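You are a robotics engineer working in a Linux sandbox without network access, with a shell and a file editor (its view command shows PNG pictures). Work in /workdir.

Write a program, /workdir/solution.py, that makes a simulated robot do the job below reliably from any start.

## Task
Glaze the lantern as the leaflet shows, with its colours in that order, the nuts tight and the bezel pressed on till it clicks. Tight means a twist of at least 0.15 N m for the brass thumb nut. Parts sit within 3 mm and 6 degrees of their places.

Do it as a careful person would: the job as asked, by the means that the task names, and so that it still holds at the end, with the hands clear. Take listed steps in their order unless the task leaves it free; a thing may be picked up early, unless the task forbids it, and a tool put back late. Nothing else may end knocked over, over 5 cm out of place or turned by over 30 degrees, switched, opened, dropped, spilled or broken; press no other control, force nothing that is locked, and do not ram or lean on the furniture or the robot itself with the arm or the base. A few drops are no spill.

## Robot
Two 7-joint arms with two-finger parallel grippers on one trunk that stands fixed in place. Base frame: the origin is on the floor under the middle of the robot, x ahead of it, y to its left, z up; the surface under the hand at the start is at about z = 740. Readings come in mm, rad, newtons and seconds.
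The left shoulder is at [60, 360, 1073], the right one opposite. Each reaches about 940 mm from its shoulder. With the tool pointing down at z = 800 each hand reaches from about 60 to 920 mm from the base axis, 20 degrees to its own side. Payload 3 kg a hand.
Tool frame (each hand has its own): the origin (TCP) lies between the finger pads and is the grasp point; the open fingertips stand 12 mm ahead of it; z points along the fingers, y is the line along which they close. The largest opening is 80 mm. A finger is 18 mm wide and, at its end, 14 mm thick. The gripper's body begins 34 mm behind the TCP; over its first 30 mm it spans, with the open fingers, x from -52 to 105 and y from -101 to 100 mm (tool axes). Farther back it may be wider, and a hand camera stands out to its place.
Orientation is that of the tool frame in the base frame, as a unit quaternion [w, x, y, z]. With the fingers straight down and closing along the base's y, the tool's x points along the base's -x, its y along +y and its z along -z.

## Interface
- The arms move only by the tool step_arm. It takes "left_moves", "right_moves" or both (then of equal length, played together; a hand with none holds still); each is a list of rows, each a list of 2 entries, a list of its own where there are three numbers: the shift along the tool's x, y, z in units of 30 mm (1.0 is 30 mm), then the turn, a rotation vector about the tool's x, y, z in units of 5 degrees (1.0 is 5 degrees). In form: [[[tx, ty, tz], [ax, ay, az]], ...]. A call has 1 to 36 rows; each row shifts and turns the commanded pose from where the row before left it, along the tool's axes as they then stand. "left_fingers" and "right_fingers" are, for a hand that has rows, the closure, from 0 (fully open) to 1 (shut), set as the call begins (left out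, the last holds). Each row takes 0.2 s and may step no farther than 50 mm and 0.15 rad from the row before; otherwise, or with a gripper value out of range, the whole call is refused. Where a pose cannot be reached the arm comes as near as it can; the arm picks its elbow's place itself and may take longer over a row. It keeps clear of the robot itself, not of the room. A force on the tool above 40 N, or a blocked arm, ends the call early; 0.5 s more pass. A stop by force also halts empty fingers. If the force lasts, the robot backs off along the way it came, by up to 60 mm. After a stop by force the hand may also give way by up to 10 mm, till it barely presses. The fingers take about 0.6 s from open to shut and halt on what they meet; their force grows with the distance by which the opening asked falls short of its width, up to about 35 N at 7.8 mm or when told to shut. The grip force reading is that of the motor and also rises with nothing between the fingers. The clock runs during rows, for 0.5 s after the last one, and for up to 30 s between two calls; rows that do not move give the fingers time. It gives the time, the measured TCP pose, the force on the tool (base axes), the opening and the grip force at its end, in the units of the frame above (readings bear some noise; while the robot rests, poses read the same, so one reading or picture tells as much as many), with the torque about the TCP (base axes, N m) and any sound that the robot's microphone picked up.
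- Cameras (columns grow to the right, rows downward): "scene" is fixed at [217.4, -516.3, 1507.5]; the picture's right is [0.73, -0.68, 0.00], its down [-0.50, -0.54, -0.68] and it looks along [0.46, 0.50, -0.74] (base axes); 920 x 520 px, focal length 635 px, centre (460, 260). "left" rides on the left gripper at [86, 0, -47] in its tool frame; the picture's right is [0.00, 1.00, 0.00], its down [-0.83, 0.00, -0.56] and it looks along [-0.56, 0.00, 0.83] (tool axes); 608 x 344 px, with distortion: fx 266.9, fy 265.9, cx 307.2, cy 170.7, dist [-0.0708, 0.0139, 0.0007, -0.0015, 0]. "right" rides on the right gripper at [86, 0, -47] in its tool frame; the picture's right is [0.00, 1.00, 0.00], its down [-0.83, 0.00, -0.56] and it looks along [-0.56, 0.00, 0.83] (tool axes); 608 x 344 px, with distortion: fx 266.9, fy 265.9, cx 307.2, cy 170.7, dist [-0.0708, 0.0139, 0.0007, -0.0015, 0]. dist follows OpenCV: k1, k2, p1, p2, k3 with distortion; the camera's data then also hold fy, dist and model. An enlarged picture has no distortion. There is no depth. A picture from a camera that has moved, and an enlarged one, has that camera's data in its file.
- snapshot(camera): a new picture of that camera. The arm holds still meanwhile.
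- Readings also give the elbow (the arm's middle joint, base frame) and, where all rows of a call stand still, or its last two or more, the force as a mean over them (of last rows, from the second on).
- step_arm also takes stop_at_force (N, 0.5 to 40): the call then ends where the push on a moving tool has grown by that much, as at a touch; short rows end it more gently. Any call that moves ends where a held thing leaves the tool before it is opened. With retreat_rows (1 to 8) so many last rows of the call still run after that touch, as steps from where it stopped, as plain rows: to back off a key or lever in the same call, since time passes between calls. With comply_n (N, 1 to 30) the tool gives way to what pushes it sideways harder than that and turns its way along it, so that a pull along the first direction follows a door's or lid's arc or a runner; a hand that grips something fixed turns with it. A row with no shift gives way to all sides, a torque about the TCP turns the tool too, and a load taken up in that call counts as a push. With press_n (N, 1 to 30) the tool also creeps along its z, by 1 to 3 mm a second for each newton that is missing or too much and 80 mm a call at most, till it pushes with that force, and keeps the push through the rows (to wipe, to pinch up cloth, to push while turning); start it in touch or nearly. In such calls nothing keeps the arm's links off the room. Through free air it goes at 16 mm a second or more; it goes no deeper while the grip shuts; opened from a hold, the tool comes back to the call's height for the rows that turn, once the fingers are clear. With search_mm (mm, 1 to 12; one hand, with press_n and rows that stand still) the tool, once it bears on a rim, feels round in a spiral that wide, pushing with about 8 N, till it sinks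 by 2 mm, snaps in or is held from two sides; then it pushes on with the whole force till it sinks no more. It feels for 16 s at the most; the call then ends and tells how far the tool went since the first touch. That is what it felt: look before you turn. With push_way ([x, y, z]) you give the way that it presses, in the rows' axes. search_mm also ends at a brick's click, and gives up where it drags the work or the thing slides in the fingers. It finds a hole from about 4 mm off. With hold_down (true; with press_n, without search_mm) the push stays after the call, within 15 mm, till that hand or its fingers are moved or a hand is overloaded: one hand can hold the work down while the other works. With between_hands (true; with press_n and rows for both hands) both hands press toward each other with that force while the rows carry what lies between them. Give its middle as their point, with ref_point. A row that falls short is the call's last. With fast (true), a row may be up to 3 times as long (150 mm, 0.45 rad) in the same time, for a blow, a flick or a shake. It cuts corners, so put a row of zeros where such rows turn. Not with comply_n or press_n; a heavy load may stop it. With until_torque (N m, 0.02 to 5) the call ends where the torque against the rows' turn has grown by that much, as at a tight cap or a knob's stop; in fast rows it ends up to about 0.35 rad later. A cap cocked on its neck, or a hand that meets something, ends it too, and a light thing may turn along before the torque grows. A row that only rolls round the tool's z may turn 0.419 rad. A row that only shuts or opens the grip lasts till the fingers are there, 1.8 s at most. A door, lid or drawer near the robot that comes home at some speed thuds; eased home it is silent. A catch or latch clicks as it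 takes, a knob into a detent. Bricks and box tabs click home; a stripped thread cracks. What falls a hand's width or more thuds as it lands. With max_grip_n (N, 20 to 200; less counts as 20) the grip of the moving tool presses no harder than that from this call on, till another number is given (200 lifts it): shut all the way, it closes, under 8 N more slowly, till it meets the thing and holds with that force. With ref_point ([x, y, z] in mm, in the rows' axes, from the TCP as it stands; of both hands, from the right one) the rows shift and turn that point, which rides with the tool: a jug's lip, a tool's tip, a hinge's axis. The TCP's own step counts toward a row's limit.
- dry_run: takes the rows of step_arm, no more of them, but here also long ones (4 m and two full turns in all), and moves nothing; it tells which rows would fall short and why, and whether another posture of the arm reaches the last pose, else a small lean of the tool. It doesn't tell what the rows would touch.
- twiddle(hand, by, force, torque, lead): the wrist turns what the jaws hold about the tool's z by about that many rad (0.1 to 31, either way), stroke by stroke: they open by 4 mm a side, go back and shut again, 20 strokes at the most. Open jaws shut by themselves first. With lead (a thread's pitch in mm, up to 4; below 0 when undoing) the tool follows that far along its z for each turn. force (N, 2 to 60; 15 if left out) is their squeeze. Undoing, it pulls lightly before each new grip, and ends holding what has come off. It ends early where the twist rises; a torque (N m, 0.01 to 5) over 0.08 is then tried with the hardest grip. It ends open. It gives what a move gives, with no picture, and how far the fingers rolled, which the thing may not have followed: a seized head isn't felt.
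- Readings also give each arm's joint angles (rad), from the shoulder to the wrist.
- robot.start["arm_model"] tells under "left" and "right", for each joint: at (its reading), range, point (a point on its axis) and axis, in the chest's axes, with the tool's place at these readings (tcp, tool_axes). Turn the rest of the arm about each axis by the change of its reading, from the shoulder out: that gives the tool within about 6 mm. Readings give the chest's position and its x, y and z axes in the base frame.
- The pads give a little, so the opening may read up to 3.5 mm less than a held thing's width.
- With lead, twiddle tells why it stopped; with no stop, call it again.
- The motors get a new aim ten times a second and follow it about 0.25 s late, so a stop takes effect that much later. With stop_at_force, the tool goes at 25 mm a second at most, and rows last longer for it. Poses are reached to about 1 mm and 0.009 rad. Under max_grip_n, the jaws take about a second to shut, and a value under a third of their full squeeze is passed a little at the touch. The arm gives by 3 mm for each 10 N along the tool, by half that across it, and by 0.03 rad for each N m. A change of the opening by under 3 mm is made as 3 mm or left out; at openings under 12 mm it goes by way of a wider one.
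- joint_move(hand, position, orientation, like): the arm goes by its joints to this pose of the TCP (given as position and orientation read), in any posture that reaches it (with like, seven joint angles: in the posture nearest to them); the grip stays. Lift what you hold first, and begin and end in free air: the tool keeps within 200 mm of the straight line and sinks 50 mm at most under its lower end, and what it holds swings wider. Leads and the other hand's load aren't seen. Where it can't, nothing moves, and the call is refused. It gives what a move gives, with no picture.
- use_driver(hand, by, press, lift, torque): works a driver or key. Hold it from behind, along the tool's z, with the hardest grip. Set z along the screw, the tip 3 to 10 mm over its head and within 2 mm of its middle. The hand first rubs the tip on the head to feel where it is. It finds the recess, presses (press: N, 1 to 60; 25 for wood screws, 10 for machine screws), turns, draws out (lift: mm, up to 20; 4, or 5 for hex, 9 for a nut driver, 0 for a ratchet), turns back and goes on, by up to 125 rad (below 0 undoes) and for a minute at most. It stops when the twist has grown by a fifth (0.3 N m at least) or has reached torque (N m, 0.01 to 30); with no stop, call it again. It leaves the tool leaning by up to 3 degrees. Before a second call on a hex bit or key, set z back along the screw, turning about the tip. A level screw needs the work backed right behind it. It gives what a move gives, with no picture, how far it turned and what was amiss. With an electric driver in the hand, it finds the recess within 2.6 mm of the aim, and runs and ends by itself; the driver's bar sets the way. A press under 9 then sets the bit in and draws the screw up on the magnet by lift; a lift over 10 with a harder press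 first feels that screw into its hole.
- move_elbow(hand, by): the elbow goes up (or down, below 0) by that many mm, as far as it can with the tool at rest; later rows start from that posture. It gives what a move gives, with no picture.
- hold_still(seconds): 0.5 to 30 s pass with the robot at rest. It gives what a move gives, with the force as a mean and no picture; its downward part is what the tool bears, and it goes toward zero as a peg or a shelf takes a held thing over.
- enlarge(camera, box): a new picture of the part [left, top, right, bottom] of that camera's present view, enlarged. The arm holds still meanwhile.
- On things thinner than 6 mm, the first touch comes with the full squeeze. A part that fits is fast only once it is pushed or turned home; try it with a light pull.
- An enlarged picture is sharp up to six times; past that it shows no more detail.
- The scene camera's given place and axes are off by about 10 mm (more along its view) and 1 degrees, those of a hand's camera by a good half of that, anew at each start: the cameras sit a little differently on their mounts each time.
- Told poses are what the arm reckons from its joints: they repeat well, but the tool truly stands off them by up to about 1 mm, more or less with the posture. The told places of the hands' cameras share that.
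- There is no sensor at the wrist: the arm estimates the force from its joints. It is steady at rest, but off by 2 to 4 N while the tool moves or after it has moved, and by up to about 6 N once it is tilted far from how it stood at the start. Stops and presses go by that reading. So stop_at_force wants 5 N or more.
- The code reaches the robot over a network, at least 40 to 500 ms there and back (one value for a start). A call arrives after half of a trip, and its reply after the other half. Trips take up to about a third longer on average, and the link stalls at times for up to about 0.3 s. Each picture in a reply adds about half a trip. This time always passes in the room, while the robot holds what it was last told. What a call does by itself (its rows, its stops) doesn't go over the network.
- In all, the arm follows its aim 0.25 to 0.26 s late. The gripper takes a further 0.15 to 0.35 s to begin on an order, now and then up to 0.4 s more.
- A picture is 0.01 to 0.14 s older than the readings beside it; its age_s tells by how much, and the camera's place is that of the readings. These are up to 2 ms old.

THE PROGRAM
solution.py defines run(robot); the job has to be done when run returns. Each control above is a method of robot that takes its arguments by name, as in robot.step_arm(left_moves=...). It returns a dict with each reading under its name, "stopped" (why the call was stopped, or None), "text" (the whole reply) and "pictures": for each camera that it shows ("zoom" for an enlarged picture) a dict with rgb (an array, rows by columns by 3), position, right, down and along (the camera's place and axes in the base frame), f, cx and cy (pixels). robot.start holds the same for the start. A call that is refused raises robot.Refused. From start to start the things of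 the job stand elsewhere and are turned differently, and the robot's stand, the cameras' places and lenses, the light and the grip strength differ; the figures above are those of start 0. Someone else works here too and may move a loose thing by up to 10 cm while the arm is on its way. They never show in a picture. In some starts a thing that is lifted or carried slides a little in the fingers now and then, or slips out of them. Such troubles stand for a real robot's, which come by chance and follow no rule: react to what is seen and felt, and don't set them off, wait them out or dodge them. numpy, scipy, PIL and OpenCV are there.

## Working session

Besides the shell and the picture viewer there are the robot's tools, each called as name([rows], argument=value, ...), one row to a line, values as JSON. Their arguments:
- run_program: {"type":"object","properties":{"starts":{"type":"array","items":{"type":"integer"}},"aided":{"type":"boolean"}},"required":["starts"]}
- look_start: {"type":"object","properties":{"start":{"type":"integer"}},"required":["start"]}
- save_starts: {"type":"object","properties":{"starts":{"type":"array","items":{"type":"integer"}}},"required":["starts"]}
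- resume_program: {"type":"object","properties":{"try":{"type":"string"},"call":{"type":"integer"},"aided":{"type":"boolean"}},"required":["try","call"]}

Start 0 reads:
t: 0.0
left_position: [501.6, 209.8, 1028.8]
left_orientation: [-0.002, 0.002, 1.0, 0.0]
left_wrist_force: [0.0, 0.0, 0.0]
left_wrist_torque: [0.0, 0.0, 0.0]
left_finger_gap: 79.9
left_grasp_force: 0.0
left_joint angles: [0.22, -0.19, 0.105, 2.4, 0.024, 0.935, 0.305]
left_elbow: [78.2, 347.0, 1399.0]
right_position: [568.3, -188.9, 1075.7]
right_orientation: [-0.001, 0.0, 1.0, -0.001]
right_wrist_force: [0.0, 0.0, 0.0]
right_wrist_torque: [0.0, 0.0, 0.0]
right_finger_gap: 79.9
right_grasp_force: 0.0
right_joint angles: [0.213, -0.037, 0.112, 2.1, 0.003, 1.079, 0.321]
right_elbow: [126.9, -336.0, 1392.1]
chest position: [-0.1, -0.1, 1073.0]
chest axes: [[1.0, 0.0, 0.0], [0.0, 1.0, 0.0], [0.0, 0.0, 1.0]]
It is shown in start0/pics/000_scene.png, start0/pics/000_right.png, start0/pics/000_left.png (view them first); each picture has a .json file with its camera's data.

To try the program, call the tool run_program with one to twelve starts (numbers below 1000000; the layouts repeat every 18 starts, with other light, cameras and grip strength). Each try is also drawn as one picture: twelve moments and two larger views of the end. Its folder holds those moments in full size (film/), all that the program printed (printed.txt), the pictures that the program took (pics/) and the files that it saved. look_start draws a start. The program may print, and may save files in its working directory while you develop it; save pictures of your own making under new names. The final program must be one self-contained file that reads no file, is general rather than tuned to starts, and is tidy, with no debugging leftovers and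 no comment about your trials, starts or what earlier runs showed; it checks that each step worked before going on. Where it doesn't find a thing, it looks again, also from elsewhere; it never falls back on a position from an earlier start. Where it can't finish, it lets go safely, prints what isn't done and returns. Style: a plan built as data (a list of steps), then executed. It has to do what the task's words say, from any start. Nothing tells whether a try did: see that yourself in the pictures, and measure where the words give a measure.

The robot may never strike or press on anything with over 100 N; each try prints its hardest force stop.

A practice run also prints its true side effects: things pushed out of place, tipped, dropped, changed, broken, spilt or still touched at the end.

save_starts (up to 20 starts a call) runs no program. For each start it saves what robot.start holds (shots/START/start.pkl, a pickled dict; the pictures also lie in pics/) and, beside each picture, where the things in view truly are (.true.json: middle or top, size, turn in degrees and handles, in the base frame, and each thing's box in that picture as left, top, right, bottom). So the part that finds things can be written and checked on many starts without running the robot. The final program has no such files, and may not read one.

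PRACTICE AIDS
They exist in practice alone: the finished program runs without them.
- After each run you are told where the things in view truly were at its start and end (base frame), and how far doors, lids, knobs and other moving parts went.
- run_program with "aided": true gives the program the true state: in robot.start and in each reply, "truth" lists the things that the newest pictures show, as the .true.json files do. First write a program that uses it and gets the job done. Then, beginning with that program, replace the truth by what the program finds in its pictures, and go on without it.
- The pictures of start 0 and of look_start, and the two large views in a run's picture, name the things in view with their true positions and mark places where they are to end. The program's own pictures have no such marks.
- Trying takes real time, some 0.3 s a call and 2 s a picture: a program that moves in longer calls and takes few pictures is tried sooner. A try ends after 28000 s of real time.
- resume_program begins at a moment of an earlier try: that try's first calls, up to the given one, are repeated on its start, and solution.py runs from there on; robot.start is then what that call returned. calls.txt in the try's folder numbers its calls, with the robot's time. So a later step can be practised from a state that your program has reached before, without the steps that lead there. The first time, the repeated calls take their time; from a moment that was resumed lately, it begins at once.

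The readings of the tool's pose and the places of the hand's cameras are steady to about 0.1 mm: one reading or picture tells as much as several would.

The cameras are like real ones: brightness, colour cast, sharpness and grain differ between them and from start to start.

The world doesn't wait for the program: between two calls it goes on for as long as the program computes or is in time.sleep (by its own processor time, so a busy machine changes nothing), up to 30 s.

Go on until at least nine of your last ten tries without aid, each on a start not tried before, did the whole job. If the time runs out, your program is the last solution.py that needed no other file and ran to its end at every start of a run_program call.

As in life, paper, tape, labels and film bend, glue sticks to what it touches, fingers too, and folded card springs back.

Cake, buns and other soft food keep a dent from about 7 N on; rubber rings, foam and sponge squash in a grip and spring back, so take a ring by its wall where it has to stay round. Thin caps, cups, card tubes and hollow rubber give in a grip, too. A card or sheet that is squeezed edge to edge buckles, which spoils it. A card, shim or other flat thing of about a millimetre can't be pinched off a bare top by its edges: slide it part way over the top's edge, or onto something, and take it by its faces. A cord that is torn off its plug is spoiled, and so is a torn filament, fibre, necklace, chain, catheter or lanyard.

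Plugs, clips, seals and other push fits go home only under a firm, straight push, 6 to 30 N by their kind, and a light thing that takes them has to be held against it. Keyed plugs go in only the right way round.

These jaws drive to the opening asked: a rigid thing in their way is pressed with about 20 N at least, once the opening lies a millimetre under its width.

```bash
cd /workdir; ls -laR . | head -60; for f in start0/pics/*.json; do echo $f; cat $f; echo; done
```

```text
.:
total 16
drwxr-xr-x  4 agent agent 4096 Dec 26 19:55 .
drwxr-xr-x 22 root  root  4096 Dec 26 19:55 ..
drwxr-xr-x  2 agent agent 4096 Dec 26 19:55 pics
drwxr-xr-x  3 agent agent 4096 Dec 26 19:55 start0

./pics:
total 8
drwxr-xr-x 2 agent agent 4096 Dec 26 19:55 .
drwxr-xr-x 4 agent agent 4096 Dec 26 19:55 ..

./start0:
total 12
drwxr-xr-x 3 agent agent 4096 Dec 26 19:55 .
drwxr-xr-x 4 agent agent 4096 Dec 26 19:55 ..
drwxr-xr-x 2 agent agent 4096 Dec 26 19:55 pics

./start0/pics:
total 1380
drwxr-xr-x 2 agent agent   4096 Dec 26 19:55 .
drwxr-xr-x 3 agent agent   4096 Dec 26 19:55 ..
-rw-r--r-- 1 agent agent    273 Jan  1  1970 000_left.json
-rw-r--r-- 1 agent agent 283284 Jan  1  1970 000_left.png
-rw-r--r-- 1 agent agent    275 Jan  1  1970 000_right.json
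-rw-r--r-- 1 agent agent 311452 Jan  1  1970 000_right.png
-rw-r--r-- 1 agent agent    197 Jan  1  1970 000_scene.json
-rw-r--r-- 1 agent agent 788444 Jan  1  1970 000_scene.png
start0/pics/000_left.json
{"position": [415.2, 208.4, 1076.5], "right": [0.0042, 1.0, 0.0017], "down": [0.8282, -0.0044, 0.5605], "along": [0.5605, -0.0009, -0.8282], "f": 266.9, "cx": 307.2, "cy": 170.7, "fy": 265.9, "dist": [-0.0708, 0.0139, 0.0007, -0.0015, 0], "model": "radial", "age_s": 0.022}
start0/pics/000_right.json
{"position": [482.9, -188.7, 1123.6], "right": [0.0006, 1.0, -0.0003], "down": [0.8267, -0.0003, 0.5626], "along": [0.5626, -0.0006, -0.8267], "f": 266.9, "cx": 307.2, "cy": 170.7, "fy": 265.9, "dist": [-0.0708, 0.0139, 0.0007, -0.0015, 0], "model": "radial", "age_s": 0.048}
start0/pics/000_scene.json
{"position": [217.4, -516.3, 1507.5], "right": [0.7311, -0.6823, 0.0], "down": [-0.5018, -0.5376, -0.6777], "along": [0.4624, 0.4954, -0.7354], "f": 634.9, "cx": 460.0, "cy": 260.0, "age_s": 0.099}
```

View /workdir/start0/pics/000_scene.png

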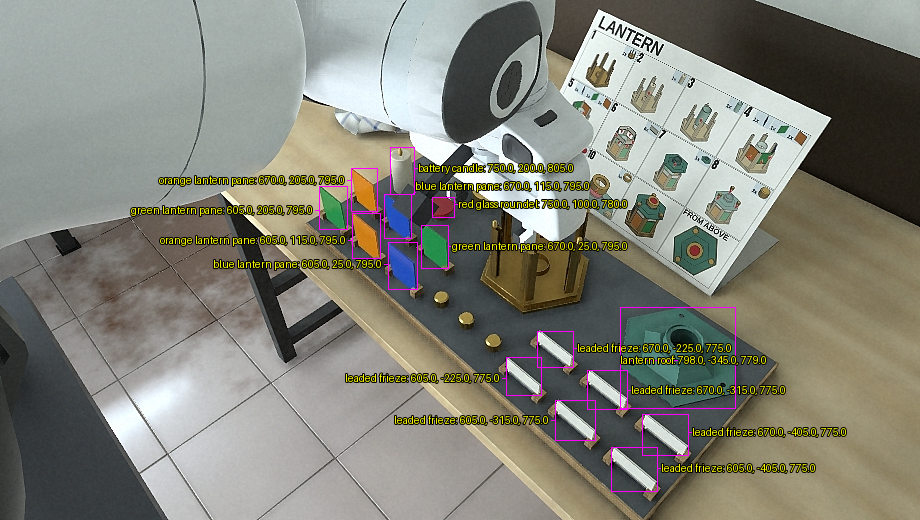

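View /workdir/start0/pics/000_right.png

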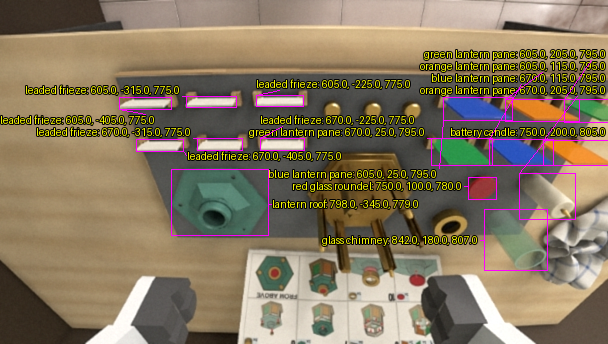

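View /workdir/start0/pics/000_left.png

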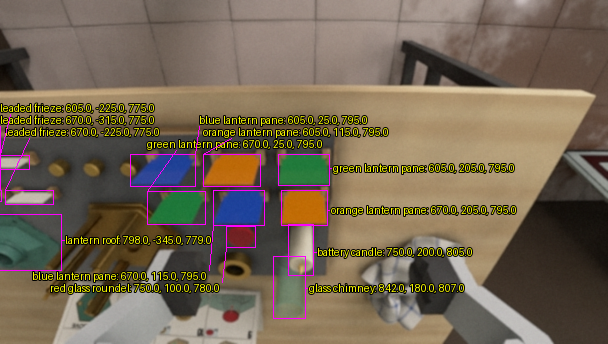

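save_starts(starts=[0,1,2,3,4,5,6,7,8,9,10,11,12,13,14,15,16,17])

```text
shots/0: start.pkl, pics/000_scene.true.json, pics/000_right.true.json, pics/000_left.true.json
shots/1: start.pkl, pics/000_scene.true.json, pics/000_right.true.json, pics/000_left.true.json
shots/2: start.pkl, pics/000_scene.true.json, pics/000_right.true.json, pics/000_left.true.json
shots/3: start.pkl, pics/000_scene.true.json, pics/000_right.true.json, pics/000_left.true.json
shots/4: start.pkl, pics/000_scene.true.json, pics/000_right.true.json, pics/000_left.true.json
shots/5: start.pkl, pics/000_scene.true.json, pics/000_right.true.json, pics/000_left.true.json
shots/6: start.pkl, pics/000_scene.true.json, pics/000_right.true.json, pics/000_left.true.json
shots/7: start.pkl, pics/000_scene.true.json, pics/000_right.true.json, pics/000_left.true.json
shots/8: start.pkl, pics/000_scene.true.json, pics/000_right.true.json, pics/000_left.true.json
shots/9: start.pkl, pics/000_scene.true.json, pics/000_right.true.json, pics/000_left.true.json
shots/10: start.pkl, pics/000_scene.true.json, pics/000_right.true.json, pics/000_left.true.json
shots/11: start.pkl, pics/000_scene.true.json, pics/000_right.true.json, pics/000_left.true.json
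shots/12: start.pkl, pics/000_scene.true.json, pics/000_right.true.json, pics/000_left.true.json
shots/13: start.pkl, pics/000_scene.true.json, pics/000_right.true.json, pics/000_left.true.json
shots/14: start.pkl, pics/000_scene.true.json, pics/000_right.true.json, pics/000_left.true.json
shots/15: start.pkl, pics/000_scene.true.json, pics/000_right.true.json, pics/000_left.true.json
shots/16: start.pkl, pics/000_scene.true.json, pics/000_right.true.json, pics/000_left.true.json
shots/17: start.pkl, pics/000_scene.true.json, pics/000_right.true.json, pics/000_left.true.json
```

```bash
cd /workdir; nproc; free -g; python3 -c "import numpy, scipy, cv2, PIL, sys; print(sys.version, numpy.__version__, scipy.__version__, cv2.__version__, PIL.__version__)"; pip list 2>/dev/null
```

```text
2
               total        used        free      shared  buff/cache   available
Mem:               3           0           3           0           0           3
Swap:              0           0           0
3.13.15 (main, Aug  5 2026, 12:25:43) [GCC 15.3.0] 2.3.5 1.16.1 4.12.0 12.3.0
```

```bash
cd /workdir; ls shots/0 shots/0/pics; cat shots/0/pics/000_scene.true.json; echo; cat shots/0/pics/000_right.true.json; python3 -c "
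import pickle
d=pickle.load(open('shots/0/start.pkl','rb'))
for k,v in d.items():
    if k=='pictures':
        for c,p in v.items(): print(c,{a:(b.shape if a=='rgb' else b) for a,b in p.items()})
    else: print(k,v)
"
```

```text
shots/0:
pics
start.pkl

shots/0/pics:
000_left.json
000_left.png
000_left.true.json
000_right.json
000_right.png
000_right.true.json
000_scene.json
000_scene.png
000_scene.true.json
{"time_s": 0.0, "things": [{"name": "battery candle", "centre": [750.0, 200.0, 805.0], "size": [36.0, 36.0, 91.0], "yaw": 0.0, "tilt": 0, "foot_top_z": [760.0, 851.0], "box": [390, 147, 414, 194]}, {"name": "glass chimney", "centre": [842.0, 180.0, 807.0], "size": [51.0, 51.0, 95.0], "yaw": 0.0, "tilt": 0, "foot_top_z": [760.0, 855.0]}, {"name": "orange lantern pane", "centre": [670.0, 205.0, 795.0], "size": [60.0, 3.0, 70.0], "yaw": -90.0, "tilt": 0, "foot_top_z": [760.0, 830.0], "box": [351, 168, 377, 211]}, {"name": "leaded frieze", "centre": [670.0, -405.0, 775.0], "size": [60.0, 5.0, 30.0], "yaw": -90.0, "tilt": 0, "foot_top_z": [760.0, 790.0], "box": [642, 414, 688, 455]}, {"name": "green lantern pane", "centre": [670.0, 25.0, 795.0], "size": [60.0, 3.0, 70.0], "yaw": -90.0, "tilt": 0, "foot_top_z": [760.0, 830.0], "box": [421, 225, 448, 268]}, {"name": "leaded frieze", "centre": [670.0, -225.0, 775.0], "size": [60.0, 5.0, 30.0], "yaw": -90.0, "tilt": 0, "foot_top_z": [760.0, 790.0], "box": [537, 331, 573, 367]}, {"name": "blue lantern pane", "centre": [670.0, 115.0, 795.0], "size": [60.0, 3.0, 70.0], "yaw": -90.0, "tilt": 0, "foot_top_z": [760.0, 830.0], "box": [384, 194, 411, 238]}, {"name": "leaded frieze", "centre": [670.0, -315.0, 775.0], "size": [60.0, 5.0, 30.0], "yaw": -90.0, "tilt": 0, "foot_top_z": [760.0, 790.0], "box": [587, 370, 627, 409]}, {"name":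 "orange lantern pane", "centre": [605.0, 115.0, 795.0], "size": [60.0, 3.0, 70.0], "yaw": -90.0, "tilt": 0, "foot_top_z": [760.0, 830.0], "box": [352, 213, 380, 258]}, {"name": "leaded frieze", "centre": [605.0, -315.0, 775.0], "size": [60.0, 5.0, 30.0], "yaw": -90.0, "tilt": 0, "foot_top_z": [760.0, 790.0], "box": [555, 400, 595, 440]}, {"name": "green lantern pane", "centre": [605.0, 205.0, 795.0], "size": [60.0, 3.0, 70.0], "yaw": -90.0, "tilt": 0, "foot_top_z": [760.0, 830.0], "box": [319, 186, 347, 229]}, {"name": "leaded frieze", "centre": [605.0, -405.0, 775.0], "size": [60.0, 5.0, 30.0], "yaw": -90.0, "tilt": 0, "foot_top_z": [760.0, 790.0], "box": [611, 447, 657, 491]}, {"name": "blue lantern pane", "centre": [605.0, 25.0, 795.0], "size": [60.0, 3.0, 70.0], "yaw": -90.0, "tilt": 0, "foot_top_z": [760.0, 830.0], "box": [388, 242, 417, 289]}, {"name": "leaded frieze", "centre": [605.0, -225.0, 775.0], "size": [60.0, 5.0, 30.0], "yaw": -90.0, "tilt": 0, "foot_top_z": [760.0, 790.0], "box": [506, 357, 541, 395]}, {"name": "lantern roof", "centre": [798.0, -345.0, 779.0], "size": [174.0, 151.0, 38.0], "yaw": -90.0, "tilt": 0, "foot_top_z": [760.0, 798.0], "box": [620, 307, 735, 408]}, {"name": "red glass roundel", "centre": [750.0, 100.0, 780.0], "size": [45.0, 45.0, 5.0], "yaw": 0.0, "tilt": 0, "foot_top_z": [778.0, 783.0], "box": [432, 197, 454, 217]}]}
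{"time_s": 0.0, "things": [{"name": "battery candle", "centre": [750.0, 200.0, 805.0], "size": [36.0, 36.0, 91.0], "yaw": 0.0, "tilt": 0, "foot_top_z": [760.0, 851.0], "box": [519, 173, 575, 219]}, {"name": "glass chimney", "centre": [842.0, 180.0, 807.0], "size": [51.0, 51.0, 95.0], "yaw": 0.0, "tilt": 0, "foot_top_z": [760.0, 855.0], "box": [484, 209, 547, 270]}, {"name": "orange lantern pane", "centre": [670.0, 205.0, 795.0], "size": [60.0, 3.0, 70.0], "yaw": -90.0, "tilt": 0, "foot_top_z": [760.0, 830.0], "box": [543, 140, 612, 165]}, {"name": "leaded frieze", "centre": [670.0, -405.0, 775.0], "size": [60.0, 5.0, 30.0], "yaw": -90.0, "tilt": 0, "foot_top_z": [760.0, 790.0], "box": [136, 139, 183, 151]}, {"name": "green lantern pane", "centre": [670.0, 25.0, 795.0], "size": [60.0, 3.0, 70.0], "yaw": -90.0, "tilt": 0, "foot_top_z": [760.0, 830.0], "box": [431, 138, 492, 165]}, {"name": "leaded frieze", "centre": [670.0, -225.0, 775.0], "size": [60.0, 5.0, 30.0], "yaw": -90.0, "tilt": 0, "foot_top_z": [760.0, 790.0], "box": [260, 138, 304, 150]}, {"name": "blue lantern pane", "centre": [670.0, 115.0, 795.0], "size": [60.0, 3.0, 70.0], "yaw": -90.0, "tilt": 0, "foot_top_z": [760.0, 830.0], "box": [489, 139, 553, 165]}, {"name": "leaded frieze", "centre": [670.0, -315.0, 775.0], "size": [60.0, 5.0, 30.0], "yaw": -90.0, "tilt": 0, "foot_top_z": [760.0, 790.0], "box": [197, 138, 242, 150]}, {"name": "orange lantern pane", "centre": [605.0, 115.0, 795.0], "size": [60.0, 3.0, 70.0], "yaw": -90.0, "tilt": 0, "foot_top_z": [760.0, 830.0], "box": [505, 99, 579, 121]}, {"name": "leaded frieze", "centre": [605.0, -315.0, 775.0], "size": [60.0, 5.0, 30.0], "yaw": -90.0, "tilt": 0, "foot_top_z": [760.0, 790.0], "box": [186, 96, 236, 107]}, {"name": "green lantern pane", "centre": [605.0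, 205.0, 795.0], "size": [60.0, 3.0, 70.0], "yaw": -90.0, "tilt": 0, "foot_top_z": [760.0, 830.0], "box": [564, 99, 618, 122]}, {"name": "leaded frieze", "centre": [605.0, -405.0, 775.0], "size": [60.0, 5.0, 30.0], "yaw": -90.0, "tilt": 0, "foot_top_z": [760.0, 790.0], "box": [119, 97, 171, 109]}, {"name": "blue lantern pane", "centre": [605.0, 25.0, 795.0], "size": [60.0, 3.0, 70.0], "yaw": -90.0, "tilt": 0, "foot_top_z": [760.0, 830.0], "box": [443, 97, 512, 120]}, {"name": "leaded frieze", "centre": [605.0, -225.0, 775.0], "size": [60.0, 5.0, 30.0], "yaw": -90.0, "tilt": 0, "foot_top_z": [760.0, 790.0], "box": [256, 95, 303, 106]}, {"name": "lantern roof", "centre": [798.0, -345.0, 779.0], "size": [174.0, 151.0, 38.0], "yaw": -90.0, "tilt": 0, "foot_top_z": [760.0, 798.0], "box": [171, 169, 268, 235]}, {"name": "red glass roundel", "centre": [750.0, 100.0, 780.0], "size": [45.0, 45.0, 5.0], "yaw": 0.0, "tilt": 0, "foot_top_z": [778.0, 783.0], "box": [468, 177, 496, 199]}]}stopped None
text t: 0.0
left_position: [501.6, 209.8, 1028.8]
left_orientation: [-0.002, 0.002, 1.0, 0.0]
left_wrist_force: [0.0, 0.0, 0.0]
left_wrist_torque: [0.0, 0.0, 0.0]
left_finger_gap: 79.9
left_grasp_force: 0.0
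left_joint angles: [0.22, -0.19, 0.105, 2.4, 0.024, 0.935, 0.305]
left_elbow: [78.2, 347.0, 1399.0]
right_position: [568.3, -188.9, 1075.7]
right_orientation: [-0.001, 0.0, 1.0, -0.001]
right_wrist_force: [0.0, 0.0, 0.0]
right_wrist_torque: [0.0, 0.0, 0.0]
right_finger_gap: 79.9
right_grasp_force: 0.0
right_joint angles: [0.213, -0.037, 0.112, 2.1, 0.003, 1.079, 0.321]
right_elbow: [126.9, -336.0, 1392.1]
chest position: [-0.1, -0.1, 1073.0]
chest axes: [[1.0, 0.0, 0.0], [0.0, 1.0, 0.0], [0.0, 0.0, 1.0]]
t 0.0
left_position [501.6, 209.8, 1028.8]
left_orientation [-0.002, 0.002, 1.0, 0.0]
left_wrist_force [0.0, 0.0, 0.0]
left_wrist_torque [0.0, 0.0, 0.0]
left_finger_gap 79.9
left_grasp_force 0.0
left_joint angles [0.22, -0.19, 0.105, 2.4, 0.024, 0.935, 0.305]
left_elbow [78.2, 347.0, 1399.0]
right_position [568.3, -188.9, 1075.7]
right_orientation [-0.001, 0.0, 1.0, -0.001]
right_wrist_force [0.0, 0.0, 0.0]
right_wrist_torque [0.0, 0.0, 0.0]
right_finger_gap 79.9
right_grasp_force 0.0
right_joint angles [0.213, -0.037, 0.112, 2.1, 0.003, 1.079, 0.321]
right_elbow [126.9, -336.0, 1392.1]
chest position [-0.1, -0.1, 1073.0]
chest axes [[1.0, 0.0, 0.0], [0.0, 1.0, 0.0], [0.0, 0.0, 1.0]]
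scene {'position': array([ 217.4, -516.3, 1507.5]), 'right': array([ 0.7311, -0.6823,  0.    ]), 'down': array([-0.5018, -0.5376, -0.6777]), 'along': array([ 0.4624,  0.4954, -0.7354]), 'f': 634.9, 'cx': 460.0, 'cy': 260.0, 'age_s': 0.099, 'rgb': (520, 920, 3)}
right {'position': array([ 482.9, -188.7, 1123.6]), 'right': array([ 6.e-04,  1.e+00, -3.e-04]), 'down': array([ 8.267e-01, -3.000e-04,  5.626e-01]), 'along': array([ 5.626e-01, -6.000e-04, -8.267e-01]), 'f': 266.9, 'cx': 307.2, 'cy': 170.7, 'fy': 265.9, 'dist': array([-0.0708,  0.0139,  0.0007, -0.0015,  0.    ]), 'model': 'radial', 'age_s': 0.048, 'rgb': (344, 608, 3)}
left {'position': array([ 415.2,  208.4, 1076.5]), 'right': array([0.0042, 1.    , 0.0017]), 'down': array([ 0.8282, -0.0044,  0.5605]), 'along': array([ 0.5605, -0.0009, -0.8282]), 'f': 266.9, 'cx': 307.2, 'cy': 170.7, 'fy': 265.9, 'dist': array([-0.0708,  0.0139,  0.0007, -0.0015,  0.    ]), 'model': 'radial', 'age_s': 0.022, 'rgb': (344, 608, 3)}
arm_model {'left': {'at': [0.22026, -0.19042, 0.10559, 2.39913, 0.02531, 0.93567, 0.30613], 'range': [[-2.86234, 2.86234], [-1.72788, 1.72788], [-2.86234, 2.86234], [0.10472, 3.03687], [-2.86234, 2.86234], [-0.57596, 3.12414], [-3.64774, 2.07694]], 'point': [[60.0, 360.0, 0.0], [60.0, 360.0, 0.0], [1.6, 373.1, 310.3], [78.4, 347.0, 325.8], [418.2, 236.3, 163.1], [418.2, 236.3, 163.1], [501.7, 209.6, 55.8]], 'axis': [[0.0, 0.0, -1.0], [0.2185, 0.9758, 0.0], [0.1847, -0.0414, -0.9819], [0.3182, 0.9478, 0.0199], [-0.7648, 0.2442, 0.5962], [0.3039, 0.9527, -0.0004], [0.0035, -0.0007, 1.0]], 'slides': [False, False, False, False, False, False, False], 'tcp': [501.4, 209.7, -44.2], 'tool_axes': [[-1.0, 0.0027, 0.0035], [0.0027, 1.0, 0.0007], [-0.0035, 0.0007, -1.0]]}, 'right': {'at': [0.21241, -0.03613, 0.11118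, 2.09963, 0.00367, 1.07914, 0.32097], 'range': [[-2.86234, 2.86234], [-1.72788, 1.72788], [-2.86234, 2.86234], [0.10472, 3.03687], [-2.86234, 2.86234], [-0.57596, 3.12414], [-3.64774, 2.07694]], 'point': [[60.0, -360.0, 0.0], [60.0, -360.0, 0.0], [48.8, -362.4, 315.8], [127.0, -336.2, 318.8], [484.9, -216.7, 209.8], [484.9, -216.7, 209.8], [568.3, -189.0, 102.6]], 'axis': [[0.0, 0.0, 1.0], [-0.2108, 0.9775, 0.0], [-0.0353, -0.0076, 0.9993], [-0.3178, 0.9481, -0.004], [0.8359, 0.2782, -0.4731], [-0.3162, 0.9487, -0.0008], [-0.0009, -0.0011, -1.0]], 'slides': [False, False, False, False, False, False, False], 'tcp': [568.2, -189.1, 2.6], 'tool_axes': [[-1.0, -0.0008, 0.0009], [-0.0008, 1.0, -0.0011], [-0.0009, -0.0011, -1.0]]}}
```

```bash
cd /workdir; python3 -c "
from PIL import Image
import numpy as np
for name,rng in (('a',range(0,6)),('b',range(6,12)),('c',range(12,18))):
    W=Image.new('RGB',(1840,1560))
    for i,s in enumerate(rng):
        W.paste(Image.open(f'shots/{s}/pics/000_scene.png'),((i%2)*920,(i//2)*520))
    W.save(f'/tmp/m_{name}.png')
"
```

```text
(no output)
```

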